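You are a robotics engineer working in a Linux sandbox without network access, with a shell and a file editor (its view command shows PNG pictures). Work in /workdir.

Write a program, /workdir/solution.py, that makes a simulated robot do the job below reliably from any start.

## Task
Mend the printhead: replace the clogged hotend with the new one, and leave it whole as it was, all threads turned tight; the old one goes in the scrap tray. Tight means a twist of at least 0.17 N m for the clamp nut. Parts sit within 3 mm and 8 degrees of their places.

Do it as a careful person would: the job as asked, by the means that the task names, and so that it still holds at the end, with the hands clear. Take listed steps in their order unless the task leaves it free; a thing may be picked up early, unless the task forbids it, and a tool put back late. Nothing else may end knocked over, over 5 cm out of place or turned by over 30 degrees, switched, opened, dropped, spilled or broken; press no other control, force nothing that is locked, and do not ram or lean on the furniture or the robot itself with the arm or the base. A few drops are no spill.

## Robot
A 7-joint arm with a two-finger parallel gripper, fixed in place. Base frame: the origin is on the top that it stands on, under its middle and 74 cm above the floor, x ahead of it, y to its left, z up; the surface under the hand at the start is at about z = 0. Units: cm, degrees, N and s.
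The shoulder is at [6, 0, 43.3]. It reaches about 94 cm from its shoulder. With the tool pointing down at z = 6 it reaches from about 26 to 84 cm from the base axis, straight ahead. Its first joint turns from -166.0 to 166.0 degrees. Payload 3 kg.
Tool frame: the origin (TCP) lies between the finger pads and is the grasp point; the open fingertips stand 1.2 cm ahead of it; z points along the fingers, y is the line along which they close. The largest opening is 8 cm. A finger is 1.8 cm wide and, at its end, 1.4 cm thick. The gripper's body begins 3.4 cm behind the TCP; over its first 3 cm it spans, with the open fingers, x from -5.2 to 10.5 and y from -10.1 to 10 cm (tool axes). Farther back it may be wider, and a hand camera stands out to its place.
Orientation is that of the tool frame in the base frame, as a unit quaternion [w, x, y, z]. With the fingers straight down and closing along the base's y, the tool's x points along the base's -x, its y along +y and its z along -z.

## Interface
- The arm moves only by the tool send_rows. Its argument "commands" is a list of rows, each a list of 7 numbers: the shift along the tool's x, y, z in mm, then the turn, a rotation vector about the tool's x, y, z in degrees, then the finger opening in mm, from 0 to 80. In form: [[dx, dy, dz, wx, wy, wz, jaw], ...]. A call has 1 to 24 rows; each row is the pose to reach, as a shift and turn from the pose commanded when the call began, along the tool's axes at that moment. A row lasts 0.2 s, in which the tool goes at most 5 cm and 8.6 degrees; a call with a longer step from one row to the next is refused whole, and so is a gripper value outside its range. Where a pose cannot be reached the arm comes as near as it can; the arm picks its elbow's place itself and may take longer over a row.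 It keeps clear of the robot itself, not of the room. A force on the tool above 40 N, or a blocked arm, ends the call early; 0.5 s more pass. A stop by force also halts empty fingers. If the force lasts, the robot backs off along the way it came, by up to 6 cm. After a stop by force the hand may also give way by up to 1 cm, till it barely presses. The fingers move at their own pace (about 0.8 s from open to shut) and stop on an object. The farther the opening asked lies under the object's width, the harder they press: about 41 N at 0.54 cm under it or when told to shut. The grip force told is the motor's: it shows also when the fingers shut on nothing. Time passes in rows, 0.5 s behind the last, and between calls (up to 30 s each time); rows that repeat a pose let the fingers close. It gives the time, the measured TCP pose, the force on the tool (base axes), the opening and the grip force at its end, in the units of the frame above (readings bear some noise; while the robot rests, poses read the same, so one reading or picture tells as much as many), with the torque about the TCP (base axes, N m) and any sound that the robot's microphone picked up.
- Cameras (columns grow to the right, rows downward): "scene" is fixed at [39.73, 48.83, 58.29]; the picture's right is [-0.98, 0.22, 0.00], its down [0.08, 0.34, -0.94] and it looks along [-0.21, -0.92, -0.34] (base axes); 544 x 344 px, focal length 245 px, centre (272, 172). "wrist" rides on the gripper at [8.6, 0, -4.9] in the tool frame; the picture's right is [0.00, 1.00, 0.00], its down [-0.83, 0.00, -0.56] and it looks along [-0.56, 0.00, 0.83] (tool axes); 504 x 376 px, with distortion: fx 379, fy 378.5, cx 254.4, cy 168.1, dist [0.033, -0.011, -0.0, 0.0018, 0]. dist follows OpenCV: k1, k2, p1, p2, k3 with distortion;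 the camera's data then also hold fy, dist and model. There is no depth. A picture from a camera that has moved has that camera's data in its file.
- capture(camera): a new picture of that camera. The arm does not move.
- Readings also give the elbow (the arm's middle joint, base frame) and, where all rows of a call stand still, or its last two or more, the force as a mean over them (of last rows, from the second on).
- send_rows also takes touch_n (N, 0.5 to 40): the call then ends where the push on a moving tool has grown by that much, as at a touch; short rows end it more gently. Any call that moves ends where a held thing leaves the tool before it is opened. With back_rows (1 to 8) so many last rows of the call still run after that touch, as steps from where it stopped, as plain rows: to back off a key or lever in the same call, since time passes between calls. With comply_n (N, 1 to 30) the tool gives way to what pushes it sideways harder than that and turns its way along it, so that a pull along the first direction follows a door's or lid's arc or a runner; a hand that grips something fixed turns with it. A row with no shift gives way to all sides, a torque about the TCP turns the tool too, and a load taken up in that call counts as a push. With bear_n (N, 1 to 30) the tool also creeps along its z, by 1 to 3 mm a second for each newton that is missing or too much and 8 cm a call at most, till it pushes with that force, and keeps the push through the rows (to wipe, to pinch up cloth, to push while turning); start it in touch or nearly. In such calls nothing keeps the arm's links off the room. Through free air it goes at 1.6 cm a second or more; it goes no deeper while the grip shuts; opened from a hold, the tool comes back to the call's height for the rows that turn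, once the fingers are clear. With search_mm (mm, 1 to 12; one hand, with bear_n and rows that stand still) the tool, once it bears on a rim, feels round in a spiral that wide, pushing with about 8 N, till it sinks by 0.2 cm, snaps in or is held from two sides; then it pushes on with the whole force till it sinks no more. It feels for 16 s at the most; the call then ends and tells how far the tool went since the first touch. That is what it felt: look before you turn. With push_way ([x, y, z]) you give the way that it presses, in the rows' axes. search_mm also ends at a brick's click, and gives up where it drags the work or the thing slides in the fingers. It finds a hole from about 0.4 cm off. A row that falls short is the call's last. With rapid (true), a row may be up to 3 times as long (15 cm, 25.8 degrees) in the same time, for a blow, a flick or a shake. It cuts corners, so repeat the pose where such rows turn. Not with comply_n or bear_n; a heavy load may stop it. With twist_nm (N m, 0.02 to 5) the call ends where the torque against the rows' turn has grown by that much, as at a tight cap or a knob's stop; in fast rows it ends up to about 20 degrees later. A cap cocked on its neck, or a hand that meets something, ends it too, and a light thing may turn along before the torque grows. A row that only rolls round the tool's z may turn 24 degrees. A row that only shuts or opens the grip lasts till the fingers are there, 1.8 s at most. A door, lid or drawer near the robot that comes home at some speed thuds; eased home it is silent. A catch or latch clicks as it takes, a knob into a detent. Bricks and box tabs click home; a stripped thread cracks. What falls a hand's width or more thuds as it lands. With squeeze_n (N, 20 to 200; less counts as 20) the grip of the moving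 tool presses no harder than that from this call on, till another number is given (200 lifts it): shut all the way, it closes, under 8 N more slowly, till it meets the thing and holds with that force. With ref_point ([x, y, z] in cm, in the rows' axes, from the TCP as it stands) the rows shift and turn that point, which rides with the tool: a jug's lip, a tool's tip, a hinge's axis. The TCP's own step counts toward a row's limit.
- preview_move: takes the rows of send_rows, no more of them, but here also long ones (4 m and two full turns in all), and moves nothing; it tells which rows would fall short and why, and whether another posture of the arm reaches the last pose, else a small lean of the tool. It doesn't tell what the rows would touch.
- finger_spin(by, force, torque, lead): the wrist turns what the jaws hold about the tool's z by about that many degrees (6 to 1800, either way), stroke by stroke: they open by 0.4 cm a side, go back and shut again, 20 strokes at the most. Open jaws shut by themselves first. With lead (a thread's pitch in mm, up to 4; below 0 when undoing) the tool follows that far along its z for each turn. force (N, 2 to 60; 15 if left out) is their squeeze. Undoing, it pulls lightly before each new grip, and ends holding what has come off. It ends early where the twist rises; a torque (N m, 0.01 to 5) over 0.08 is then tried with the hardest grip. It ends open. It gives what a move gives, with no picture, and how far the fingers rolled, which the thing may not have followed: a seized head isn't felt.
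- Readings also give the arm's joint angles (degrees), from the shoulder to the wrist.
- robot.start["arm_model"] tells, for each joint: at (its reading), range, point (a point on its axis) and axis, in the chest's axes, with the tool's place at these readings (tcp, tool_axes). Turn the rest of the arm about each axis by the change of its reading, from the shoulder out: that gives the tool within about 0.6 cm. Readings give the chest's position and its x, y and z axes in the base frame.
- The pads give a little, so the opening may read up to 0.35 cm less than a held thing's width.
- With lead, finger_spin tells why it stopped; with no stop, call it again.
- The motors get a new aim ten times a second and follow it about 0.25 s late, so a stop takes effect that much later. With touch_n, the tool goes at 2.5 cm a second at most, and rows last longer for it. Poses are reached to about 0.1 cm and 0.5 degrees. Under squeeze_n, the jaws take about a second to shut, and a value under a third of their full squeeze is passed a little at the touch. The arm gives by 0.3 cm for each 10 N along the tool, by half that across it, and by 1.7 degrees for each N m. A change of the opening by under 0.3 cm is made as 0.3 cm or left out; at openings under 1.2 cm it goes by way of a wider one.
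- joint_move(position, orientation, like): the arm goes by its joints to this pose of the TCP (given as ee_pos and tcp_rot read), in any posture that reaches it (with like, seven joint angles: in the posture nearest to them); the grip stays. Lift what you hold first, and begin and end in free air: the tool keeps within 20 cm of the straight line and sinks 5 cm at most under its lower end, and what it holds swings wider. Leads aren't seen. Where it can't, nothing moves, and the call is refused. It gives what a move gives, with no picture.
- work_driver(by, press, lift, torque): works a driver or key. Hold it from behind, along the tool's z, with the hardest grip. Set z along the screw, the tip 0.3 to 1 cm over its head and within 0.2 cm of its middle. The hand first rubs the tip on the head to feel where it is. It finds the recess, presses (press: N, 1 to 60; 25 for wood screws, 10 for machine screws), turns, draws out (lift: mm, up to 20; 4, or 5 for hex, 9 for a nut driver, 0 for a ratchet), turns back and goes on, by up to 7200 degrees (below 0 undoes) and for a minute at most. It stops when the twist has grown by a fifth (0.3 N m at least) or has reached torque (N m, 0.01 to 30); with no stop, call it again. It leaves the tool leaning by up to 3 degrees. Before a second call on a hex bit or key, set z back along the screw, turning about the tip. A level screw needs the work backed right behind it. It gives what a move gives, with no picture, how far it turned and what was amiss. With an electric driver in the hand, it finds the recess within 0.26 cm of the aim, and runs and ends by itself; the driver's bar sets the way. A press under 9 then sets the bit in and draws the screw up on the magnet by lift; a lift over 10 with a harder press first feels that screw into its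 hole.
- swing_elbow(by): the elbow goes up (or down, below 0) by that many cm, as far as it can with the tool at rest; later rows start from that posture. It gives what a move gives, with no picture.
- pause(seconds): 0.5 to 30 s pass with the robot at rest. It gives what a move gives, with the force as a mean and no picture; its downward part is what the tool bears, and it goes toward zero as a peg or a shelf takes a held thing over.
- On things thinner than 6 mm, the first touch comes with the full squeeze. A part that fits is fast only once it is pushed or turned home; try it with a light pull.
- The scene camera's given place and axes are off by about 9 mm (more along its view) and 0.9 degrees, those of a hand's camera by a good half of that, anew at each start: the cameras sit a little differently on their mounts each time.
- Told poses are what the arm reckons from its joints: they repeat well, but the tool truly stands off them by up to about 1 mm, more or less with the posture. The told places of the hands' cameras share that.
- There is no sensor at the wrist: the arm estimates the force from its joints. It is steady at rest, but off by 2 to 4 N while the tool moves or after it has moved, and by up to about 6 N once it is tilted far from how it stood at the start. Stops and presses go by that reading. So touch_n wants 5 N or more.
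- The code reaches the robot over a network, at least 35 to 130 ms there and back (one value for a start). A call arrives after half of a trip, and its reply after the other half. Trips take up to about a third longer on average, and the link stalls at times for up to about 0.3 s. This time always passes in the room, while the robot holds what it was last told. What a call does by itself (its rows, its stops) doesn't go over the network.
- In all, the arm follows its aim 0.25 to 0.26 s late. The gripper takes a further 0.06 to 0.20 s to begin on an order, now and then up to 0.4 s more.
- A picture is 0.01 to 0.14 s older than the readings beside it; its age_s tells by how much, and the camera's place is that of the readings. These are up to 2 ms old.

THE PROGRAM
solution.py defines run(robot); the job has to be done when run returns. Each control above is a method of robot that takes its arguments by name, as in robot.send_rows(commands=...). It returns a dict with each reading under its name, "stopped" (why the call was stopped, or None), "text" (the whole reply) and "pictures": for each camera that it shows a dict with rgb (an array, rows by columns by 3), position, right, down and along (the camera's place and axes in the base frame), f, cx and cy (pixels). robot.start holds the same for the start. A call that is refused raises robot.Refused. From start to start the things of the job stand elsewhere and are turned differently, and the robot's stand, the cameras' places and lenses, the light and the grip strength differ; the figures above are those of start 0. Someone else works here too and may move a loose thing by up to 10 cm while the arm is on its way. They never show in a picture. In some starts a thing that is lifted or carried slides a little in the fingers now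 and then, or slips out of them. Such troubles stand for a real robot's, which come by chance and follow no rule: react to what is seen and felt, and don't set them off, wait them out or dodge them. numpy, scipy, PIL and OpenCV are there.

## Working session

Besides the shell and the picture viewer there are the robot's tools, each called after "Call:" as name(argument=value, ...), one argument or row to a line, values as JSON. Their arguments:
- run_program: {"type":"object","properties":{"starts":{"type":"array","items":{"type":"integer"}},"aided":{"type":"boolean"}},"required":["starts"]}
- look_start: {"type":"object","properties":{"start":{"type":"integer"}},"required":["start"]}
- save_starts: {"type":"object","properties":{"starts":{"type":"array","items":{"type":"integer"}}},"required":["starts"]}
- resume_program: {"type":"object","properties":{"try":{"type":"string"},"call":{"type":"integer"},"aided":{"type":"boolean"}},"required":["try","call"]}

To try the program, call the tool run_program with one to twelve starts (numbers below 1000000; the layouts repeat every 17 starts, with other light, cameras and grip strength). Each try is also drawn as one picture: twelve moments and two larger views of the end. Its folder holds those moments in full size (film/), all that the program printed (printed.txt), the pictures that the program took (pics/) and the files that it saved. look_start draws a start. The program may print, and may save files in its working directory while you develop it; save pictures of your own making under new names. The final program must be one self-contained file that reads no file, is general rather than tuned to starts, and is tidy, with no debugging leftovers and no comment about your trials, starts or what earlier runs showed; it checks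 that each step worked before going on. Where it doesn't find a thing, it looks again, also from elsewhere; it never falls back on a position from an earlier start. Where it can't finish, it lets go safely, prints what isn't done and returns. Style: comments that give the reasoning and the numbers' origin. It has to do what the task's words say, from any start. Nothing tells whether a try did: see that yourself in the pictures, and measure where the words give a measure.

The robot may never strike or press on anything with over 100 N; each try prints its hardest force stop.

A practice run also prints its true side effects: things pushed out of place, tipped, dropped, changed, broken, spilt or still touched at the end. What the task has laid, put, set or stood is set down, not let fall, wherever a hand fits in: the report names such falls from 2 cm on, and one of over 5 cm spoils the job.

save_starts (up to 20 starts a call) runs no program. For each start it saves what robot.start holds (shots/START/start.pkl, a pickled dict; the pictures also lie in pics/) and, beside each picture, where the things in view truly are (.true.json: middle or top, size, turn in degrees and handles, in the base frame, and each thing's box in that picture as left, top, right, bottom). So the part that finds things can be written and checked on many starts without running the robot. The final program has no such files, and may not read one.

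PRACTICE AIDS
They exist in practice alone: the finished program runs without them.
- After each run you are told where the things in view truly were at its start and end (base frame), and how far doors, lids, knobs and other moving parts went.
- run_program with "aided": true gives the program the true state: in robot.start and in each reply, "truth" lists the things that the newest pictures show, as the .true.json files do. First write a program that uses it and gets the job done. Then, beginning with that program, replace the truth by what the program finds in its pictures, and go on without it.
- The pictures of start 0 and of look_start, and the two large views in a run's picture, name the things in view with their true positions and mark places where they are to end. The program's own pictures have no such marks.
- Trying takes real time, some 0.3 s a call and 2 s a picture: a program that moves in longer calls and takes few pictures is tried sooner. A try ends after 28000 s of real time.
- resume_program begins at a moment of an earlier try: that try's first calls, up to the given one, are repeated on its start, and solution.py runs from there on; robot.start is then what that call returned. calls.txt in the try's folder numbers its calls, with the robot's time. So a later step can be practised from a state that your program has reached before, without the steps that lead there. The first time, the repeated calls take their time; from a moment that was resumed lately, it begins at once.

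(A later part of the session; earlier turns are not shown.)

```bash
cd /workdir; cat dev/lib1.py dev/e10.py; cat dev/models_par.py
```

```text
import numpy as np, cv2, pickle
from scipy.spatial.transform import Rotation as Rot

def unit(v):
    v=np.asarray(v,float); return v/np.linalg.norm(v)
def quat2R(q): return Rot.from_quat([q[1],q[2],q[3],q[0]]).as_matrix()
def Rz(d): return Rot.from_euler('z',d,degrees=True).as_matrix()
def down(yaw,lean=0):
    return Rz(yaw)@Rot.from_euler('y',-lean,degrees=True).as_matrix()@np.diag([1.,-1,-1])
def wrap(a): return (a+180)%360-180
def azim(p): return np.degrees(np.arctan2(p[1],p[0]-6))

class Arm:
    def __init__(s,robot):
        s.r=robot; s.last=robot.start; s.sync(robot.start); s.jaw=robot.start['opening']*10
        s.shots=[]
    def sync(s,o):
        s.p=np.array(o['ee_pos'],float); s.R=quat2R(o['tcp_rot'])
        h=np.degrees(np.arctan2(s.R[1,0],s.R[0,0])); j=o['joint angles']
        g=180+azim(s.p)-j[6]; s.yaw=g+wrap(h-g); s.lean=np.degrees(np.arcsin(s.R[2,0]))
    def note(s,o,resync=False):
        s.last=o
        if o['stopped']: print('   STOP',o['t'],o['ee_pos'],o['contact_force'],o['stopped'][:200])
        if o['stopped'] or resync: s.sync(o)
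        return o
    def move(s,p=None,yaw=None,lean=None,jaw=None,step=4.0,turn=8.0,hold=0,check=True,**kw):
        p=s.p.copy() if p is None else np.asarray(p,float)
        if yaw is None: yaw=s.yaw
        else:
            g=azim(p)+225; yaw=g+wrap(yaw-g)
        lean=s.lean if lean is None else lean
        if jaw is not None: s.jaw=jaw
        n=int(max(1,np.ceil(np.linalg.norm(p-s.p)/step),np.ceil(np.hypot(yaw-s.yaw,lean-s.lean)/turn)))
        path=[(s.p+(p-s.p)*k/n,s.yaw+(yaw-s.yaw)*k/n,s.lean+(lean-s.lean)*k/n) for k in range(1,n+1)]
        path+=[path[-1]]*hold
        while path:
            part,path=path[:20],path[20:]
            rows=[[float(v) for v in (*(s.R.T@(q-s.p)*10),*Rot.from_matrix(s.R.T@down(y,l)).as_rotvec(degrees=True),s.jaw)] for q,y,l in part]
            o=s.r.send_rows(commands=rows,**kw)
            s.p,s.yaw,s.lean=part[-1]; s.R=down(s.yaw,s.lean)
            s.note(o)
            if o['stopped']:
                if 'limit' in o['stopped']: raise RuntimeError(o['text'])
                return o
            if check and not kw.get('bear_n') and np.linalg.norm(o['ee_pos']-s.p)>1: raise RuntimeError(o['text'])
        return o
    def grip(s,jaw,**kw):
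        s.jaw=jaw
        return s.note(s.r.send_rows(commands=[[0,0,0,0,0,0,jaw]],**kw))
    def shot(s,name='',cam='wrist'):
        o=s.r.capture(camera=cam); p=dict(o['pictures'][cam]); p['name']=name; p['truth']=o.get('truth')
        p['ee_pos']=s.last.get('ee_pos'); p['tcp_rot']=s.last.get('tcp_rot'); p['opening']=s.last.get('opening'); p['joints']=s.last.get('joint angles')
        s.shots.append(p); pickle.dump(s.shots,open('shots.pkl','wb')); return p
def show(tag,o):
    print('--',tag,'|',' ; '.join(l for l in o['text'].split('\n') if not l.startswith(('chest','elbow','joints allow','stops so','tcp_rot')))[:900])
def thing(o,name):
    for t in o['truth']:
        if t['name']==name: return t
def run(robot):
    a=Arm(robot); known={}
    def see(tag):
        p=a.shot(tag)
        for t in p['truth']:
            if 'centre' in t or t['name'] not in known: known[t['name']]=t
        return p
    for t in robot.start['truth']: known[t['name']]=t
    t=known['fan cover']; C=np.array([*t['centre'][:2],0]); Y=t['yaw']; H=Rz(Y)
    def P(x,y,z): return C+H@[x,y,z]
    def look(q,z,yaw,tag,zc=3,k=0.5):
        a.move(np.r_[q[:2],z]+down(yaw)@[(z+4.9-zc)*k-8.6,0,0],yaw,0,hold=1); return see(tag)
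    def inhand(name,tag):
        p=see(tag); t=thing(p,name)
        if t is None: print('   ',tag,name,'not seen',a.last['opening']); return
        print('   ',tag,name,'in tool',np.round(a.R.T@(t['centre']-np.array(a.last['ee_pos'])),2),'yaw',round(wrap(t['yaw']-a.yaw),1),'tilt',t['tilt'],'open',a.last['opening'],a.last['finger_force'],t['centre'],a.last.get('heard'))
        if a.last['opening']<0.5: raise RuntimeError('lost')
    def xy(name): return np.r_[known[name].get('centre',known[name].get('top'))[:2],0]
    def take(name,off,dyaw,z,jaw):
        for k in range(3):
            c=xy(name); yaw=known[name]['yaw']+dyaw if dyaw is not None else Y
            look(c,max(z+7,11),yaw,'pre '+name,zc=z-1)
            if np.linalg.norm(xy(name)-c)<0.3: break
            print('MOVED',name,c,xy(name),known[name]['yaw'])
        q=c+Rz(known[name]['yaw'])@[*off,0]
        a.move(q+[0,0,max(z+7,11)],jaw=jaw); a.move(q+[0,0,z+2.5],hold=1); see('near '+name)
        if np.linalg.norm(xy(name)-c)>0.3: print('MOVED LATE',name,c,xy(name)); return take(name,off,dyaw,z,jaw)
        a.move(q+[0,0,z],touch_n=7,hold=1); a.grip(0,squeeze_n=200); inhand(name,'gripped')
    def lift(name,z):
        a.move(a.p+[0,0,1.5],step=0.3); a.move(np.r_[a.p[:2],z],step=2); inhand(name,'lifted')
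    def put(name,q,yaw,zh,z,jaw,push=0,lean=0):
        a.move(np.r_[q[:2],a.p[2]],yaw,lean); a.move(np.r_[q[:2],zh],hold=1); inhand(name,'over')
        o=a.move(np.r_[q[:2],z-0.6],touch_n=6,step=0.2); inhand(name,'down')
        if push:
            o=a.move(a.p-[0,0,push],step=0.1,hold=1,check=False); print('push',o['contact_force'],o.get('heard')); a.move(a.p+[0,0,push],check=False)
        if jaw: a.grip(jaw); a.move(np.r_[q[:2],12],step=2); see('left '+name); print('   left',known[name]['centre'],known[name]['yaw'],known[name]['tilt'])
    a.move(np.r_[a.p[:2],38])
    look(C,36,azim(C)+180,'overview')
    for yaw in (-90,0,90): look(P(0,1,0),20,Y+yaw,'cal')
    look(P(0,0,0),13,Y,'cal')
    N=H.T@(xy('new hotend')-C); print('new hotend local',N)
    take('fan cover',(0,0),0,6.1,72); lift('fan cover',12); put('fan cover',P(-14,-20,0),Y,5,3.9,75)
    take('clamp nut',(0,0),None,6.65,40) if 0 else None
    look(P(2.6,1,0),12,Y,'open'); a.move(P(2.6,1,9),jaw=40); a.move(P(2.6,1,6.65),touch_n=6,hold=1)
    for k in range(5):
        o=a.note(robot.finger_spin(by=-1800,force=30,lead=-1.0),True); print('spin',o['t'],o['ee_pos'],o['fingers rolled'],o['strokes'],o['opening']); a.jaw=o['opening']*10
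        if o['stopped']: break
    a.jaw=0; inhand('clamp nut','off'); a.move(a.p+[0,0,2],step=1,squeeze_n=200); inhand('clamp nut','lifted'); put('clamp nut',P(-13,-3,0),Y,2.5,1.4,42)
    look(P(0,1,0),12,Y,'open'); take('clamp bar',(-0.5,0),0,5.6,30); lift('clamp bar',9); put('clamp bar',P(-3,-13,0),Y,2.5,1.5,32)
    take('clogged hotend',(0,0.4),-90,4.1,36); lift('clogged hotend',9)
    T=xy('scrap tray'); az=azim(T); q=T-Rz(az)@[2.2,0,0]; r=np.hypot(q[0]-6,q[1]); lean=float(np.clip((r-73)*2.2,0,24)); print('tray',r,lean)
    a.move(P(-14,0,9),az); see('tray')
    put('clogged hotend',q,az,6,1.9,40,lean=lean); a.move(P(-10,0,14),Y,0)
    take('new hotend',(0,0.4),-90,1.9,42); lift('new hotend',9); put('new hotend',P(0,-1.2,0),Y-90,6.8,4.1,36)
    take('clamp bar',(-0.5,0),0,1.5,30); lift('clamp bar',9); put('clamp bar',P(-0.5,1,0),Y,8.2,5.6,30)
    take('clamp nut',(0,0),None,1.55,42); lift('clamp nut',9); put('clamp nut',P(2.6,1,0),Y,8.4,7.2,0)
    tot=0
    for k in range(4):
        o=a.note(robot.finger_spin(by=1800,force=30,lead=1.0,torque=0.25),True); tot+=o['fingers rolled']; print('spin',o['t'],o['ee_pos'],o['fingers rolled'],o['strokes'],o['opening']); a.jaw=o['opening']*10
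        see('spun'); print('   ',known['clamp nut']['centre'],known['clamp nut']['yaw'])
        if o['stopped']: break
        a.move(P(2.6,1,max(6.7,7.3-tot/3600)),check=False)
    a.move(np.r_[a.p[:2],12],step=2)
    look(P(0,0,0),12,Y,'done')
    take('fan cover',(0,0),0,3.9,72); lift('fan cover',12); put('fan cover',P(0,0,0),Y,7.6,6.1,75,push=0.9)
D=dict(px=7.47,py0=-7.0,py1=10.42,pz=0.6, sx=6.6,sy0=-6.05,sy1=9.45,sz=0.85,sr=0.16,
 cx=5.3,cy0=-3.53,cy1=9.2,cz=2.17, tx=1.57,ty=-4.55, my=7.05,mw=2.1,mc=1.6,mz=4.5,md=1.53,mr=0.22,mb0=3.0,mb1=3.6, shr=0.75,shz=6.0,
 ix=1.25,ox=3.7,iy0=0.3,iy1=1.7,iz=4.1, str=0.28,stz=6.15,por=0.28,poz=5.3,stx=2.6,
 kx=4.6,ky=2.8,kz=4.8,hr=0.75,hz=5.8,fs=1.64,fz=5.95,fr=0.27,
 br=0.75,bw=0.62,bl=1.87,bh=0.45,bx=2.6,
 nr=1.22,nh=0.32,nz=0.68,
 hb=1.08,hb0=-2.55,hb1=-1.35,f0=-0.85,fp=0.328,ft=0.17,fR=1.1,c0=2.35,c1=2.95,c2=3.35,cR=0.8,gR=0.6,nR=0.38,n1=-2.9,n0=-3.35)
ALONG_Y=pose(turn=(-90,0,0))
def head(d,inner=True):
    d=type('o',(),d)
    w,c=d.mw,d.mc
    motor=np.array([(c,-w),(w,-c),(w,c),(c,w),(-c,w),(-w,c),(-w,-c),(-c,-w)])+(0,d.my)
    S=[Prism(oblong(-d.px,d.px,d.py0,d.py1),0,d.pz),Prism(oblong(-d.cx,d.cx,d.cy0,d.cy1),d.pz,d.cz),Prism(oblong(-d.tx,d.tx,d.ty,d.cy0),d.pz,d.cz),
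       Prism(motor,2.2,d.mz),Prism(ring(d.shr,0,d.my),d.mz,d.shz,ghost=True)]
    for s in (-1,1):
        S+=[Prism(oblong(s*4.65,s*5.3,-2.9,2.9),2.2,3.1,ghost=True),Prism(oblong(s*d.ix,s*d.ox,d.iy0,d.iy1),2.2,d.iz)]
        for t in (-1,1): S+=[Prism(oblong(s*3.0,s*4.6,t*2.85,t*3.4),2.2,3.1,ghost=True)]
    S+=[Prism(ring(d.str,d.stx,1,12),d.iz,d.stz),Prism(ring(d.por,-d.stx,1,12),d.iz,d.poz)]
    M=[(ring(d.mr,s*d.md,d.my+t*d.md,12),d.mz,1) for s in(-1,1) for t in(-1,1)]+[(ring(d.sr,s*d.sx,y,8),d.sz,1) for s in(-1,1) for y in(d.sy0,d.sy1)]+[(ring(d.shr,0,d.my),d.shz,1)]
    return Shape('head',S,M,0.4)
def cover(d):
    d=type('o',(),d)
    S=[Prism(oblong(-d.kx,d.kx,-d.ky,d.ky),0,d.kz),Prism(ring(1.95),d.kz,d.hz-0.02,ghost=True)]+[Prism(ring(0.33,s*d.fs,t*d.fs,8),d.kz,d.fz-0.02,ghost=True) for s in(-1,1) for t in(-1,1)]
    M=[(ring(d.hr),d.hz,1)]+[(ring(d.fr,s*d.fs,t*d.fs,12),d.fz,1) for s in(-1,1) for t in(-1,1)]
    return Shape('cover',S,M,0.3)
def bar(d):
    d=type('o',(),d)
    return Shape('bar',[Prism(oblong(-d.bl,d.bl,-d.bw,d.bw),-.5,.5)]+[Prism(ring(d.br,s*d.bx),-.5,.5) for s in(-1,1)],[(ring(d.bh,s*d.bx),.5,1) for s in(-1,1)],0.15)
def nut(d):
    d=type('o',(),d)
    return Shape('nut',[Prism(ring(d.nr,corners=40),-d.nz,d.nz)],[(ring(d.nh),0.7,1)],0.15)
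def hotend(d):
    d=type('o',(),d); Y=ALONG_Y
    S=[Prism(oblong(-d.hb,d.hb,-d.hb,d.hb),d.hb0,d.hb1,frame=Y),Prism(ring(0.2,corners=12),d.hb1,d.f0,frame=Y),Prism(ring(0.6),d.f0,d.c0,frame=Y,ghost=True)]
    S+=[Prism(ring(d.fR),d.f0+k*d.fp,d.f0+k*d.fp+d.ft,frame=Y) for k in range(9)]
    S+=[Prism(ring(d.cR),d.f0+8*d.fp+d.ft,d.c0,frame=Y),Prism(ring(d.gR),d.c0,d.c1,frame=Y),Prism(ring(d.cR),d.c1,d.c2,frame=Y)]
    S+=[Prism(ring(d.nR,corners=12),d.n1,d.hb0,frame=Y),Prism(ring(0.06,corners=12),d.n0,d.n1,frame=Y,taper=d.nR/0.06)]
    return Shape('hotend',S,(),0.15)
def fingers(opening):
    return Shape('fingers',[Prism(oblong(-1.0,1.0,s*(opening/2-0.05),s*(opening/2+1.6)),-3.4,1.3,ghost=True) for s in(-1,1)]+[Prism(oblong(-1.2,1.2,s*(opening/2+0.5),s*(opening/2+2.3)),-3.4,0.2,ghost=True) for s in(-1,1)])
```

```bash
cd /workdir; for s in 18 19 20 21 25; do echo "=== $s"; cut -c1-210 runs/013_start$s/printed.txt | grep -v "^spin\|^    \[" ; done
```

```text
=== 18
new hotend local [13.5 -0.8  0. ]
    gripped fan cover in tool [-0.03 -0.04  1.02] yaw 0.0 tilt 0 open 5.59 42.3 [22.0, 50.0, 5.1] None
    lifted fan cover in tool [-0.06 -0.01  1.01] yaw 0.0 tilt 0 open 5.59 41.5 [21.9, 50.0, 11.0] None
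    over fan cover in tool [-0.   -0.09  0.98] yaw 0.0 tilt 0 open 5.59 42.2 [2.0, 64.0, 4.0] None
   STOP 32.4 [1.93, 64.03, 3.9] [-0.3, 0.2, -1.2] stopped in row 9: the force on the tool changed by as much as was asked; the commanded pose now lies on the row's line, as far along as the tool got
    down fan cover in tool [-0.07 -0.07  1.  ] yaw 0.2 tilt 0 open 5.59 42.2 [2.0, 64.1, 2.9] None
   left [2.0, 64.1, 2.9] -90.0 0
   STOP 211.5 [22.97, 47.41, 7.83] [-0.8, -0.7, -2.3] it has come off its thread and is still held
    off clamp nut in tool [-0.02  0.03  0.93] yaw 177.7 tilt 1 open 2.41 26.6 [23.0, 47.4, 6.9] None
    lifted clamp nut in tool [0.02 0.03 0.93] yaw 177.7 tilt 1 open 2.41 41.4 [23.0, 47.4, 8.9] None
    over clamp nut in tool [ 0.06 -0.07  0.9 ] yaw 178.0 tilt 1 open 2.41 41.5 [19.0, 62.9, 1.6] None
   STOP 222.4 [18.91, 62.98, 1.61] [-3.0, -0.6, 1.1] stopped in row 7: the force on the tool changed by as much as was asked; the commanded pose now lies on the row's line, as far along as the tool got
    down clamp nut in tool [ 0.08 -0.09  0.91] yaw 177.8 tilt 0 open 2.41 41.3 [19.0, 62.9, 0.7] None
   left [19.0, 62.9, 0.7] 88.0 0
    gripped clamp bar in tool [ 0.53 -0.09  1.01] yaw 0.0 tilt 0 open 1.22 41.7 [23.1, 50.0, 4.6] None
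    lifted clamp bar in tool [ 0.55 -0.08  1.01] yaw 0.0 tilt 0 open 1.22 41.6 [23.1, 49.9, 8.0] None
    over clamp bar in tool [ 0.52 -0.07  0.97] yaw 0.0 tilt 0 open 1.22 41.9 [9.1, 52.5, 1.5] None
   STOP 240.9 [9.04, 53.09, 1.48] [-1.0, -2.7, -0.7] stopped in row 8: the force on the tool changed by as much as was asked; the commanded pose now lies on the row's line, as far along as the tool got
    down clamp bar in tool [ 0.49 -0.06  0.98] yaw -0.2 tilt 0 open 1.22 42.2 [9.1, 52.6, 0.5] None
   left [9.1, 52.5, 0.5] -90.0 0
    gripped clogged hotend in tool [ 0.54 -0.08  0.8 ] yaw 90.0 tilt 89 open 2.07 41.5 [20.3, 49.9, 3.3] None
    lifted clogged hotend in tool [0.5  0.01 0.75] yaw 90.0 tilt 89 open 2.07 42.3 [20.3, 49.9, 8.3] None
tray 78.8246875958186 12.814312710800927
    over clogged hotend in tool [0.56 0.02 0.72] yaw 89.8 tilt 76 open 2.07 42.2 [23.8, 77.4, 5.4] None
   STOP 270.2 [23.64, 76.76, 2.56] [-1.8, -1.0, 0.6] stopped in row 20: the force on the tool changed by as much as was asked; the commanded pose now lies on the row's line, as far along as the tool got
    down clogged hotend in tool [ 0.59 -0.01  0.81] yaw 89.9 tilt 76 open 2.07 42.5 [23.8, 77.5, 1.9] None
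   left [23.7, 77.1, 1.5] 167.0 90
    gripped new hotend in tool [0.35 0.07 0.65] yaw 90.0 tilt 90 open 2.07 41.8 [21.2, 36.5, 1.1] None
    lifted new hotend in tool [0.33 0.02 0.64] yaw 90.0 tilt 90 open 2.07 41.7 [21.2, 36.4, 8.2] None
    over new hotend in tool [ 0.31 -0.06  0.61] yaw 90.0 tilt 90 open 2.07 42.0 [20.4, 49.9, 6.1] None
   STOP 297.1 [20.7, 49.97, 3.95] [-0.4, -2.5, -0.2] stopped in row 16: the force on the tool changed by as much as was asked; the commanded pose now lies on the row's line, as far along as the tool got
    down new hotend in tool [0.4  0.03 0.65] yaw 90.1 tilt 90 open 2.07 42.1 [20.3, 50.0, 3.3] None
   left [20.3, 50.0, 3.3] -90.0 90
    gripped clamp bar in tool [ 0.44 -0.04  1.04] yaw 0.0 tilt 0 open 1.22 42.2 [9.2, 52.5, 0.5] None
    lifted clamp bar in tool [ 0.45 -0.03  1.03] yaw 0.0 tilt 0 open 1.22 41.9 [9.1, 52.5, 8.0] None
    over clamp bar in tool [ 0.5  -0.08  0.99] yaw 0.0 tilt 0 open 1.22 42.4 [23.1, 50.0, 7.2] None
   STOP 316.4 [23.02, 50.52, 6.73] [-1.0, -2.8, -0.5] stopped in row 9: the force on the tool changed by as much as was asked; the commanded pose now lies on the row's line, as far along as the tool got
    down clamp bar in tool [ 0.52 -0.08  1.03] yaw -0.2 tilt 0 open 1.22 42.6 [23.1, 50.0, 5.7] None
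   left [23.0, 50.0, 4.6] -90.0 0
    gripped clamp nut in tool [-0.07 -0.07  0.86] yaw 178.0 tilt 0 open 2.41 42.0 [19.1, 62.9, 0.7] None
    lifted clamp nut in tool [-0.11 -0.06  0.89] yaw 178.0 tilt 0 open 2.41 42.2 [19.1, 63.0, 8.1] None
    over clamp nut in tool [-0.11 -0.02  0.84] yaw 178.0 tilt 0 open 2.41 41.8 [23.0, 47.5, 7.6] None
   STOP 334.0 [23.0, 47.38, 7.72] [-1.2, -2.3, -0.8] stopped in row 6: the force on the tool changed by as much as was asked; the commanded pose now lies on the row's line, as far along as the tool got
    down clamp nut in tool [-0.12 -0.1   0.82] yaw 177.8 tilt 0 open 2.41 42.3 [23.1, 47.5, 6.9] None
   STOP 517.9 [22.96, 47.42, 6.64] [-0.8, -1.2, -0.3] the twist at the wrist rose to the torque asked for
    gripped fan cover in tool [-0.11 -0.1   1.02] yaw 0.0 tilt 0 open 5.59 41.9 [2.1, 64.1, 2.9] None
    lifted fan cover in tool [-0.06 -0.06  1.04] yaw 0.0 tilt 0 open 5.59 41.9 [2.1, 64.1, 11.0] None
    over fan cover in tool [-0.05 -0.01  0.98] yaw 0.0 tilt 0 open 5.59 42.3 [22.0, 50.0, 6.6] None
   STOP 537.8 [21.97, 50.0, 6.24] [-1.4, -2.3, -1.7] stopped in row 9: the force on the tool changed by as much as was asked; the commanded pose now lies on the row's line, as far along as the tool got
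    down fan cover in tool [ 0.   -0.03  1.04] yaw -0.2 tilt 0 open 5.59 42.1 [22.0, 50.0, 5.2] None
push [-5.3, -8.7, 19.6] snap
   left [22.0, 50.0, 5.1] -90.0 0
=== 19
new hotend local [14.91995308 -6.29325035  0.        ]
    gripped fan cover in tool [0.   0.   0.98] yaw 0.0 tilt 0 open 5.56 42.8 [40.3, 37.5, 5.1] None
    lifted fan cover in tool [-0.03 -0.03  0.95] yaw 0.0 tilt 0 open 5.6 43.0 [40.3, 37.5, 11.0] None
    over fan cover in tool [ 0.01 -0.01  1.01] yaw 0.0 tilt 0 open 5.6 43.4 [36.0, 61.5, 4.0] None
   STOP 31.1 [36.03, 61.61, 3.88] [-1.3, 0.7, -0.5] stopped in row 9: the force on the tool changed by as much as was asked; the commanded pose now lies on the row's line, as far along as the tool got
    down fan cover in tool [0.03 0.02 0.98] yaw 0.1 tilt 0 open 5.6 43.4 [36.0, 61.6, 2.9] None
   left [36.0, 61.6, 2.9] -135.0 0
   STOP 210.3 [39.11, 34.99, 7.73] [0.4, 0.3, -3.4] it has come off its thread and is still held
    off clamp nut in tool [ 0.03 -0.02  0.83] yaw 173.1 tilt 1 open 2.4 26.6 [39.1, 35.0, 6.9] None
    lifted clamp nut in tool [-0.03 -0.02  0.79] yaw 173.1 tilt 2 open 2.4 42.9 [39.1, 34.9, 9.0] None
    over clamp nut in tool [-0.04 -0.04  0.79] yaw 173.0 tilt 1 open 2.4 41.9 [47.4, 48.8, 1.7] None
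   STOP 222.2 [47.36, 48.83, 1.49] [-0.5, -0.1, -2.0] stopped in row 8: the force on the tool changed by as much as was asked; the commanded pose now lies on the row's line, as far along as the tool got
    down clamp nut in tool [-0.08  0.02  0.79] yaw 172.7 tilt 1 open 2.4 42.1 [47.4, 48.9, 0.7] None
   left [47.4, 48.9, 0.7] 38.0 0
    gripped clamp bar in tool [ 0.42 -0.04  1.05] yaw 0.0 tilt 0 open 1.2 43.0 [41.0, 36.8, 4.6] None
    lifted clamp bar in tool [ 0.4  -0.03  1.  ] yaw 0.0 tilt 0 open 1.2 43.0 [41.0, 36.8, 8.1] None
    over clamp bar in tool [ 0.49 -0.01  1.05] yaw 0.0 tilt 0 open 1.2 42.7 [32.9, 48.5, 1.4] None
   STOP 240.3 [33.23, 48.86, 1.54] [-0.5, -1.2, 0.8] stopped in row 7: the force on the tool changed by as much as was asked; the commanded pose now lies on the row's line, as far along as the tool got
    down clamp bar in tool [ 0.49 -0.02  1.04] yaw 0.1 tilt 0 open 1.2 43.3 [32.9, 48.5, 0.5] None
   left [32.9, 48.5, 0.5] -135.0 0
    gripped clogged hotend in tool [0.4  0.04 0.81] yaw 90.0 tilt 90 open 2.04 42.4 [39.1, 38.7, 3.3] None
    lifted clogged hotend in tool [0.36 0.02 0.78] yaw 90.0 tilt 90 open 2.04 43.1 [39.1, 38.7, 8.2] None
tray 77.56214641043708 10.036722102961576
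    over clogged hotend in tool [ 0.39 -0.01  0.76] yaw 89.8 tilt 80 open 2.04 42.9 [61.0, 55.3, 5.2] None
   STOP 269.4 [60.67, 54.97, 2.53] [-1.5, -1.2, 0.0] stopped in row 20: the force on the tool changed by as much as was asked; the commanded pose now lies on the row's line, as far along as the tool got
    down clogged hotend in tool [0.47 0.   0.82] yaw 90.2 tilt 80 open 2.04 42.6 [61.1, 55.4, 1.8] None
   left [61.2, 55.2, 1.5] 137.0 90
    gripped new hotend in tool [ 0.56 -0.06  0.8 ] yaw 90.0 tilt 90 open 2.04 43.8 [25.2, 31.3, 1.1] None
    lifted new hotend in tool [0.57 0.   0.79] yaw 90.0 tilt 90 open 2.04 43.5 [25.2, 31.3, 8.2] None
    over new hotend in tool [ 0.59 -0.04  0.78] yaw 90.0 tilt 90 open 2.04 42.4 [39.1, 38.6, 6.0] None
   STOP 295.0 [39.5, 38.28, 4.1] [-1.3, -2.1, 0.1] stopped in row 17: the force on the tool changed by as much as was asked; the commanded pose now lies on the row's line, as far along as the tool got
    down new hotend in tool [0.58 0.02 0.8 ] yaw 89.7 tilt 90 open 2.04 43.1 [39.1, 38.7, 3.3] None
   left [39.1, 38.7, 3.3] -135.0 90
    gripped clamp bar in tool [ 0.45 -0.01  0.93] yaw 0.0 tilt 0 open 1.2 43.3 [32.9, 48.5, 0.5] None
    lifted clamp bar in tool [0.37 0.01 0.97] yaw 0.0 tilt 0 open 1.2 42.8 [33.0, 48.6, 8.0] None
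    over clamp bar in tool [ 0.36 -0.02  0.97] yaw 0.0 tilt 0 open 1.2 42.7 [41.1, 36.8, 7.2] None
   STOP 314.2 [41.32, 37.17, 6.67] [-0.3, -2.5, -0.6] stopped in row 10: the force on the tool changed by as much as was asked; the commanded pose now lies on the row's line, as far along as the tool got
    down clamp bar in tool [ 0.49 -0.03  0.97] yaw -0.1 tilt 0 open 1.2 42.7 [41.0, 36.8, 5.7] None
   left [41.0, 36.7, 4.6] -135.0 0
MOVED LATE clamp nut [47.4 48.9  0. ] [42.1 50.9  0. ]
MOVED clamp nut [42.1 50.9  0. ] [41.6 51.1  0. ] 38.0
    gripped clamp nut in tool [-0.01  0.01  0.87] yaw 172.0 tilt 0 open 2.36 42.6 [41.7, 51.1, 0.7] None
    lifted clamp nut in tool [ 0.04 -0.04  0.9 ] yaw 172.0 tilt 0 open 2.36 43.2 [41.7, 51.0, 8.1] None
    over clamp nut in tool [ 0.04 -0.03  0.88] yaw 172.0 tilt 0 open 2.36 42.9 [39.2, 34.9, 7.5] None
   STOP 335.9 [39.17, 34.97, 7.31] [-0.5, -2.5, 0.1] stopped in row 7: the force on the tool changed by as much as was asked; the commanded pose now lies on the row's line, as far along as the tool got
    down clamp nut in tool [ 0.03 -0.07  0.91] yaw 171.3 tilt 0 open 2.36 42.8 [39.2, 34.9, 6.4] None
   STOP 497.6 [39.16, 34.92, 6.69] [-0.7, -0.3, 0.4] the twist at the wrist rose to the torque asked for
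    gripped fan cover in tool [-0.03 -0.01  0.98] yaw 0.0 tilt 0 open 5.6 42.8 [36.0, 61.8, 2.9] None
    lifted fan cover in tool [-0.04  0.07  0.92] yaw 0.0 tilt 0 open 5.6 42.8 [36.0, 61.9, 11.0] None
    over fan cover in tool [ 0.   -0.08  0.96] yaw 0.0 tilt 0 open 5.6 42.9 [40.3, 37.5, 6.6] None
   STOP 518.5 [40.28, 37.56, 6.58] [-1.1, 0.0, -0.2] stopped in row 8: the force on the tool changed by as much as was asked; the commanded pose now lies on the row's line, as far along as the tool got
    down fan cover in tool [-0.04  0.01  0.98] yaw 0.1 tilt 0 open 5.6 42.2 [40.3, 37.6, 5.6] None
push [-4.4, -4.3, 12.5] None
   left [40.3, 37.5, 5.2] -135.0 0
=== 20
new hotend local [12.51579003 -3.60624458  0.        ]
    gripped fan cover in tool [0.01 0.06 1.04] yaw 0.0 tilt 0 open 5.59 38.6 [61.5, 16.3, 5.1] None
    lifted fan cover in tool [ 0.02 -0.02  1.01] yaw 0.0 tilt 0 open 5.59 39.1 [61.5, 16.3, 11.0] None
    over fan cover in tool [0.1  0.06 1.01] yaw 0.0 tilt 0 open 5.59 38.4 [57.1, 40.3, 4.0] None
   STOP 31.5 [57.24, 40.35, 3.93] [-0.3, 1.0, -0.3] stopped in row 9: the force on the tool changed by as much as was asked; the commanded pose now lies on the row's line, as far along as the tool got
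    down fan cover in tool [-0.    0.06  1.03] yaw -0.0 tilt 0 open 5.59 39.0 [57.2, 40.4, 2.9] None
   left [57.2, 40.4, 2.9] -135.0 0
   STOP 214.4 [60.29, 13.6, 7.79] [1.8, 0.5, -0.5] it has come off its thread and is still held
    off clamp nut in tool [0.13 0.06 0.89] yaw 172.0 tilt 0 open 2.39 25.9 [60.4, 13.7, 6.9] None
    lifted clamp nut in tool [0.14 0.1  0.93] yaw 172.0 tilt 0 open 2.37 38.4 [60.4, 13.7, 8.9] None
    over clamp nut in tool [-0.01  0.08  0.96] yaw 168.0 tilt 1 open 2.35 37.7 [68.5, 27.7, 1.6] None
   STOP 225.4 [68.58, 27.63, 1.61] [1.0, 0.4, 1.5] stopped in row 8: the force on the tool changed by as much as was asked; the commanded pose now lies on the row's line, as far along as the tool got
    down clamp nut in tool [-0.06  0.04  0.91] yaw 167.6 tilt 0 open 2.35 37.6 [68.6, 27.7, 0.7] None
   left [68.5, 27.7, 0.7] 33.0 0
    gripped clamp bar in tool [0.45 0.01 0.98] yaw 0.0 tilt 0 open 1.22 38.9 [62.2, 15.6, 4.6] None
    lifted clamp bar in tool [ 0.44 -0.    0.96] yaw 0.0 tilt 0 open 1.22 38.8 [62.1, 15.7, 8.0] None
    over clamp bar in tool [0.45 0.03 0.98] yaw 0.0 tilt 0 open 1.22 38.8 [54.0, 27.4, 1.5] None
   STOP 245.0 [54.39, 27.71, 1.45] [2.0, 0.9, -1.9] stopped in row 8: the force on the tool changed by as much as was asked; the commanded pose now lies on the row's line, as far along as the tool got
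    down clamp bar in tool [0.49 0.06 0.95] yaw -0.0 tilt 0 open 1.22 38.8 [54.0, 27.4, 0.5] None
   left [54.0, 27.4, 0.5] -135.0 0
    gripped clogged hotend in tool [0.45 0.1  0.74] yaw 90.0 tilt 90 open 2.07 39.0 [60.3, 17.5, 3.3] None
    lifted clogged hotend in tool [0.41 0.11 0.75] yaw 90.0 tilt 90 open 2.07 39.6 [60.3, 17.5, 8.2] None
tray 82.9112213518288 21.80468697402336
    over clogged hotend in tool [ 0.45 -0.13  0.7 ] yaw 90.4 tilt 68 open 2.07 39.7 [82.0, 34.7, 5.4] None
   STOP 274.9 [81.48, 34.33, 2.84] [-1.5, 1.1, 0.2] stopped in row 19: the force on the tool changed by as much as was asked; the commanded pose now lies on the row's line, as far along as the tool got
    down clogged hotend in tool [ 0.5  -0.08  0.68] yaw 90.8 tilt 68 open 2.07 39.0 [82.1, 34.7, 2.4] None
   left [82.3, 34.8, 1.5] 115.0 90
    gripped new hotend in tool [0.37 0.08 0.83] yaw 90.0 tilt 90 open 2.05 39.1 [50.1, 10.0, 1.1] None
    lifted new hotend in tool [0.38 0.06 0.86] yaw 90.0 tilt 90 open 2.05 38.8 [50.1, 10.0, 8.2] None
    over new hotend in tool [0.45 0.13 0.83] yaw 90.0 tilt 90 open 2.05 39.0 [60.4, 17.5, 6.0] None
   STOP 301.5 [60.61, 17.07, 4.15] [0.2, -0.1, 1.5] stopped in row 16: the force on the tool changed by as much as was asked; the commanded pose now lies on the row's line, as far along as the tool got
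    down new hotend in tool [0.45 0.16 0.85] yaw 89.7 tilt 90 open 2.05 39.4 [60.4, 17.5, 3.3] None
   left [60.4, 17.5, 3.3] -135.0 90
    gripped clamp bar in tool [0.48 0.03 0.99] yaw 0.0 tilt 0 open 1.22 39.1 [54.0, 27.5, 0.5] None
    lifted clamp bar in tool [0.51 0.1  0.97] yaw 0.0 tilt 0 open 1.22 38.8 [54.0, 27.5, 8.0] None
    over clamp bar in tool [0.52 0.06 0.93] yaw 0.0 tilt 0 open 1.22 39.1 [62.1, 15.6, 7.2] None
   STOP 323.3 [62.59, 15.96, 5.59] [0.1, -0.8, 0.0] stopped in row 15: the force on the tool changed by as much as was asked; the commanded pose now lies on the row's line, as far along as the tool got
    down clamp bar in tool [0.53 0.02 0.99] yaw 0.2 tilt 0 open 1.22 38.9 [62.2, 15.6, 4.6] None
   left [62.2, 15.6, 4.6] -135.0 0
    gripped clamp nut in tool [0.01 0.11 0.8 ] yaw 167.0 tilt 0 open 2.37 39.5 [68.4, 27.8, 0.7] None
    lifted clamp nut in tool [0.03 0.01 0.84] yaw 167.0 tilt 0 open 2.35 39.2 [68.4, 27.7, 8.1] None
    over clamp nut in tool [-0.04 -0.02  0.82] yaw 167.0 tilt 0 open 2.35 39.1 [60.4, 13.8, 7.6] None
   STOP 341.5 [60.41, 13.73, 7.28] [0.8, 1.9, 0.8] stopped in row 7: the force on the tool changed by as much as was asked; the commanded pose now lies on the row's line, as far along as the tool got
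    down clamp nut in tool [ 0.03 -0.01  0.88] yaw 167.2 tilt 0 open 2.35 38.7 [60.4, 13.7, 6.4] None
   STOP 504.6 [60.32, 13.62, 6.75] [-0.3, 0.9, 0.0] the twist at the wrist rose to the torque asked for
    gripped fan cover in tool [-0.    0.03  1.01] yaw 0.0 tilt 0 open 5.59 39.1 [57.1, 40.4, 2.9] None
    lifted fan cover in tool [-0.06  0.09  0.96] yaw 0.0 tilt 0 open 5.59 38.7 [57.1, 40.5, 11.0] None
    over fan cover in tool [-0.1   0.06  1.01] yaw 0.0 tilt 0 open 5.59 39.4 [61.5, 16.4, 6.6] None
   STOP 525.3 [61.49, 16.27, 6.24] [1.6, 0.3, -0.9] stopped in row 9: the force on the tool changed by as much as was asked; the commanded pose now lies on the row's line, as far along as the tool got
    down fan cover in tool [-0.03  0.02  1.04] yaw -0.0 tilt 0 open 5.59 38.8 [61.5, 16.3, 5.2] None
push [-5.9, -3.7, 18.8] snap
   left [61.5, 16.3, 5.1] -135.0 0
=== 21
new hotend local [13.2 -5.3  0. ]
    gripped fan cover in tool [-0.06  0.01  1.  ] yaw 0.0 tilt 0 open 5.58 39.9 [27.0, 50.0, 5.1] None
    lifted fan cover in tool [-0.07 -0.01  0.98] yaw 0.0 tilt 0 open 5.61 40.8 [27.0, 50.0, 11.0] None
    over fan cover in tool [-0.1  -0.01  1.03] yaw 0.0 tilt 0 open 5.61 40.2 [7.0, 64.1, 3.9] None
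   STOP 30.4 [7.01, 64.0, 3.92] [0.1, -1.8, -0.4] stopped in row 7: the force on the tool changed by as much as was asked; the commanded pose now lies on the row's line, as far along as the tool got
    down fan cover in tool [0.   0.01 1.02] yaw 0.0 tilt 0 open 5.61 39.8 [7.0, 64.0, 2.9] None
   left [7.0, 64.0, 2.9] -90.0 0
   STOP 209.8 [28.01, 47.36, 7.71] [0.9, -0.5, -1.2] it has come off its thread and is still held
    off clamp nut in tool [0.04 0.01 0.81] yaw 178.7 tilt 0 open 2.41 26.4 [28.0, 47.4, 6.9] None
    lifted clamp nut in tool [0.05 0.03 0.83] yaw 178.7 tilt 0 open 2.41 39.6 [28.0, 47.4, 8.9] None
    over clamp nut in tool [ 0.08 -0.04  0.86] yaw 173.0 tilt 0 open 2.38 38.7 [24.0, 62.9, 1.7] None
   STOP 221.2 [23.97, 63.05, 1.53] [0.0, -3.1, 0.6] stopped in row 8: the force on the tool changed by as much as was asked; the commanded pose now lies on the row's line, as far along as the tool got
    down clamp nut in tool [ 0.05 -0.03  0.83] yaw 172.7 tilt 0 open 2.38 38.8 [24.0, 63.0, 0.7] None
   left [24.0, 63.0, 0.7] 83.0 0
    gripped clamp bar in tool [0.58 0.04 1.01] yaw 0.0 tilt 0 open 1.22 39.6 [28.0, 49.9, 4.6] None
   STOP 234.5 [27.96, 50.4, 8.96] [0.7, -1.7, -1.5] stopped in row 1: the held thing left the tool; the commanded pose is now the measured one
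    lifted clamp bar in tool [ 0.41 -0.05  4.36] yaw 1.2 tilt 0 open 0.0 30.7 [28.0, 50.0, 4.6] None
Traceback (most recent call last):
  File "solution.py", line 107, in run
    look(P(0,1,0),12,Y,'open'); take('clamp bar',(-0.5,0),0,5.6,30); lift('clamp bar',9); put('clamp bar',P(-3,-13,0),Y,2.5,1.5,32)
                                                                     ~~~~^^^^^^^^^^^^^^^
  File "solution.py", line 88, in lift
    a.move(a.p+[0,0,1.5],step=0.3); a.move(np.r_[a.p[:2],z],step=2); inhand(name,'lifted')
                                                                     ~~~~~~^^^^^^^^^^^^^^^
  File "solution.py", line 75, in inhand
    if a.last['opening']<0.5: raise RuntimeError('lost')
                              ^^^^^^^^^^^^^^^^^^^^^^^^^^
RuntimeError: lost
=== 25
Traceback (most recent call last):
  File "solution.py", line 95, in run
    a.move(np.r_[a.p[:2],38])
    ~~~~~~^^^^^^^^^^^^^^^^^^^
  File "solution.py", line 39, in move
    o=s.r.send_rows(commands=rows,**kw)
Refused: 80.1 is not a number from 0 to 80
```

```bash
cd /workdir; cat dev/dims.py; cat dev/geo.py; cat dev/mont.py
```

```text
from geo import *
exec(open('p1_core.py').read()); exec(open('models_par.py').read())
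m=np.load('m1.npy')
S9=load('009_start0'); S5=load('005_start0'); S8=load('008_start0')[:21]; S10=load('010_start0')
HD=upright(55,-32,0,180)
MOUNT=np.array([[0,-0.8272,-0.562],[1,0,0],[0,-0.562,0.8272]])
def toolof(p):
    R=np.column_stack([p['right'],p['down'],p['along']])@MOUNT.T; T=np.eye(4); T[:3,:3]=R; T[:3,3]=p['position']-R@[8.6,0,-4.83]; return T
build=dict(head=head,cover=cover,bar=bar,nut=nut,hotend=hotend)
P0=dict(head=HD,cov=HD@upright(0,0,2.2),bar=HD@upright(0,1,4.6),nut=HD@upright(2.6,1,5.8),old=HD@upright(0,-1.62,3.3),new=upright(42.4,-30,1.1,-142),barp=upright(59.5,-20,.5,180),nutp=upright(51,-20,.7))
kind=dict(head='head',cov='cover',bar='bar',nut='nut',old='hotend',new='hotend',barp='bar',nutp='nut')
views=[(p,['head','cov','old','new']) for p in S5[:12]]+[(p,['head','bar','nut','old','new']) for p in S5[12:25]]+[(p,['head','bar','old','new','nutp']) for p in S8[4:10]]+[(p,['head','old','new','barp','nutp']) for p in S8[15:21]]+[(p,['head','new','barp','nutp']) for p in S9[9:]]
def visible(p,names,n,SH,PL,m):
    sh=SH[kind[n]]; T=PL[n]; eye,R=cam(p,m); e=carry(inv(T),eye); to=e-sh.points
    f1=(to*sh.one).sum(1)>0; f2=(to*sh.other).sum(1)>0
    idx=np.flatnonzero((f1!=f2)|(f1&f2&sh.crease)); X=carry(T,sh.points[idx]); ok=(X-eye)@R[:,2]>2; idx,X=idx[ok],X[ok]
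    uv=proj(p,m,X); ok=(uv[:,0]>5)&(uv[:,0]<499)&(uv[:,1]>5)&(uv[:,1]<371); idx,X=idx[ok],X[ok]
    h=fingers(p.get('opening') or 8).hides(toolof(p),X,eye) if p.get('opening') else proj(p,m,X)[:,1]>315 if len(X) else np.zeros(0,bool)
    for o in names: h|=SH[kind[o]].hides(PL[o],X,eye)
    return idx[~h]
def match(p,uv,nn,win):
    if 'f32' not in p: p['f32']=cv2.GaussianBlur(np.sqrt(p['rgb'].astype(np.float32))*16,(0,0),0.7)
    s=np.arange(-win-1,win+1.01,.5); q=(uv[:,None]+nn[:,None]*s[None,:,None]).astype(np.float32)
    pr=cv2.remap(p['f32'],q[...,0],q[...,1],cv2.INTER_LINEAR,borderMode=cv2.BORDER_REPLICATE)
    g=norm(pr[:,2:]-pr[:,:-2]); s=s[1:-1]
    pk=(g[:,1:-1]>=g[:,:-2])&(g[:,1:-1]>g[:,2:]); sc=np.where(pk,np.minimum(g[:,1:-1],30)*np.exp(-.5*(s[1:-1]/win)**2),0); k=sc.argmax(1)+1; r=np.arange(len(k))
    a,b,c=g[r,k-1],g[r,k],g[r,k+1]; off=s[k]+0.25*(a-c)/np.minimum(a-2*b+c,-1e-6)
    w=np.where(sc.max(1)>0,np.clip((b-5)/20,0,1),0)
    return uv+nn*np.clip(off,-win-1,win+1)[:,None],w
def overlay(p,names,SH,PL,m,sc=2):
    im=cv2.resize(p['rgb'],None,fx=sc,fy=sc,interpolation=cv2.INTER_CUBIC)
    for n in names:
        i=visible(p,names,n,SH,PL,m)
        if len(i):
            for u in proj(p,m,carry(PL[n],SH[kind[n]].points[i])): cv2.circle(im,tuple(np.round(((u+.5)*sc-.5)*4).astype(int)),3,(0,255,0),-1,cv2.LINE_AA,2)
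    return im
if __name__=='__main__':
    import sys
    owner={}
    base={k:b(D) for k,b in build.items()}
    fixed={'bl','mb0','mb1','stx','pz_'}
    d=dict(D); PL=dict(P0)
    for it,win in enumerate((5,4,3,2,2,1.5,1.5)):
        SH={k:b(d) for k,b in build.items()}
        keys=[k for k in d if k not in fixed]; dP={}
        for k in keys:
            for kk,b in build.items():
                if it and owner.get(k)!=kk: continue
                for eps in (1e-4,-1e-4):
                    q=b({**d,k:d[k]+eps}).points
                    if q.shape==SH[kk].points.shape: break
                if q.shape==SH[kk].points.shape and abs(q-SH[kk].points).max()>1e-7: owner[k]=kk; dP[k]=(q-SH[kk].points)/eps
        keys=[k for k in keys if k in dP]
        free=[(n,a) for n in ('new','barp','nutp','old','head','bar') for a in (0,1,5) if (n,a) not in(('nutp',5),)]
        J=[];r=[];Wt=[]
        for p,names in views:
            for n in names:
                sh=SH[kind[n]]; i=visible(p,names,n,SH,PL,m)
                if n=='old': i=i[sh.points[i,1]>-1.0]
                if len(i)<3: continue
                f=lambda pts,T=PL[n],mm=m:proj(p,mm,carry(T,pts))
                uv=f(sh.points[i]); t=unit(f(sh.points[i]+.01*sh.ways[i])-uv); nn=np.c_[-t[:,1],t[:,0]]
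                tg,w=match(p,uv,nn,win); cols=[]
                dn=lambda u:((u-uv)*nn).sum(1)/1e-3
                for k in keys: cols.append(dn(f(sh.points[i]+1e-3*dP[k][i])) if owner[k]==kind[n] else np.zeros(len(i)))
                for a in range(6): cols.append(dn(f(sh.points[i],mm=m+1e-3*np.eye(6)[a])))
                for o,a in free:
                    e=1e-3*np.eye(6)[a]
                    if o==n: cols.append(dn(f(sh.points[i],T=PL[n]@pose(e[:3],e[3:]))))
                    elif o=='head' and n in('cov','nut'): cols.append(dn(f(sh.points[i],T=PL['head']@pose(e[:3],e[3:])@inv(PL['head'])@PL[n])))
                    else: cols.append(np.zeros(len(i)))
                J.append(np.array(cols).T); r.append(((tg-uv)*nn).sum(1)); Wt.append(w)
        J=np.vstack(J); r=np.concatenate(r); Wt=np.concatenate(Wt); x=np.zeros(J.shape[1])
        pri=np.r_[np.full(len(keys),1/0.3**2),np.full(6,1.),[1/1. if a<3 else 1/100 for _,a in free]]
        for k in ('hb0','c2'): pass
        for _ in range(8):
            w=Wt/(1+((r-J@x)/(0.35*win))**2); x=np.linalg.solve(J.T@(J*w[:,None])+np.diag(pri),J.T@(w*r))
        for k,v in zip(keys,x): d[k]+=v
        m=m+x[len(keys):len(keys)+6]
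        for (o,a),v in zip(free,x[len(keys)+6:]):
            e=v*np.eye(6)[a]; old=PL[o]; PL[o]=PL[o]@pose(e[:3],e[3:])
            if o=='head':
                for n in('cov','nut'): PL[n]=PL[o]@inv(old)@PL[n]
        print(win,len(r),np.median(abs(r[Wt>.5])),m)
    print({k:round(float(v),3) for k,v in d.items()})
    for n,T in PL.items(): print(n,T[:3,3],round(yaw_of(T),2),(inv(PL['head'])@T)[:3,3])
    pickle.dump((d,PL,m),open('dims.pkl','wb')); SH={k:b(d) for k,b in build.items()}
    mont([overlay(*views[k],SH,PL,m,1.6) for k in (10,21,33,37,44,49)],'/workdir/pics/m.png',2)
import pickle,numpy as np,cv2
from scipy.spatial.transform import Rotation as Rot
from scipy.optimize import least_squares
from mont import mont
np.set_printoptions(precision=3,suppress=True,linewidth=200)
def Rz(d): return Rot.from_euler('z',d,degrees=True).as_matrix()
def load(r): return pickle.load(open(f'/workdir/runs/{r}/shots.pkl','rb'))
def cam(p,m):
    R=np.column_stack([p['right'],p['down'],p['along']]); u,_,vt=np.linalg.svd(R); R=u@vt
    return p['position']+R@m[:3], R@Rot.from_rotvec(m[3:6],degrees=True).as_matrix()
def proj(p,m,X):
    c,R=cam(p,m); q=(np.atleast_2d(X)-c)@R; x=q[:,0]/q[:,2]; y=q[:,1]/q[:,2]
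    k1,k2,p1,p2,k3=p['dist']; r2=x*x+y*y; g=1+k1*r2+k2*r2*r2
    xd=x*g+2*p1*x*y+p2*(r2+2*x*x); yd=y*g+p1*(r2+2*y*y)+2*p2*x*y
    return np.column_stack([p['f']*xd+p['cx'],p['fy']*yd+p['cy']])
C0=np.array([55,-32,0.]); H0=Rz(180)
def W(X): return C0+np.atleast_2d(X)@H0.T
def tri(obs,m):
    return least_squares(lambda X:np.concatenate([proj(p,m,W(X))[0]-uv for p,uv in obs]),[0,0,2.])
def back(p,m,uv,z):
    return least_squares(lambda X:proj(p,m,W([*X,z]))[0]-uv,[0,0.]).x
_load=load
def load(r):
    S=_load(r)
    for p in S: p['position']=p['position']-np.array([-0.043,0.121,0.027])
    return S
import sys,pickle,numpy as np,cv2
def mont(ims,out,cols=3,scale=1.0):
    ims=[cv2.resize(i,None,fx=scale,fy=scale,interpolation=cv2.INTER_CUBIC) if scale!=1 else i for i in ims]
    h=max(i.shape[0] for i in ims); w=max(i.shape[1] for i in ims); rows=(len(ims)+cols-1)//cols
    M=np.zeros((rows*h,cols*w,3),np.uint8)
    for k,i in enumerate(ims): M[k//cols*h:k//cols*h+i.shape[0],k%cols*w:k%cols*w+i.shape[1]]=i
    cv2.imwrite(out,M[...,::-1])
if __name__=='__main__':
    S=pickle.load(open(sys.argv[1]+'/shots.pkl','rb'))
    idx=[int(x) for x in sys.argv[2].split(',')] if len(sys.argv)>2 and sys.argv[2]!='all' else range(len(S))
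    cols=int(sys.argv[3]) if len(sys.argv)>3 else 3; sc=float(sys.argv[4]) if len(sys.argv)>4 else 1
    ims=[]
    for i in idx:
        im=S[i]['rgb'].copy(); cv2.putText(im,f"{i} {S[i].get('name','')}",(4,14),0,0.45,(255,255,0),1); ims.append(im)
    mont(ims,'/workdir/pics/m.png',cols,sc)
```

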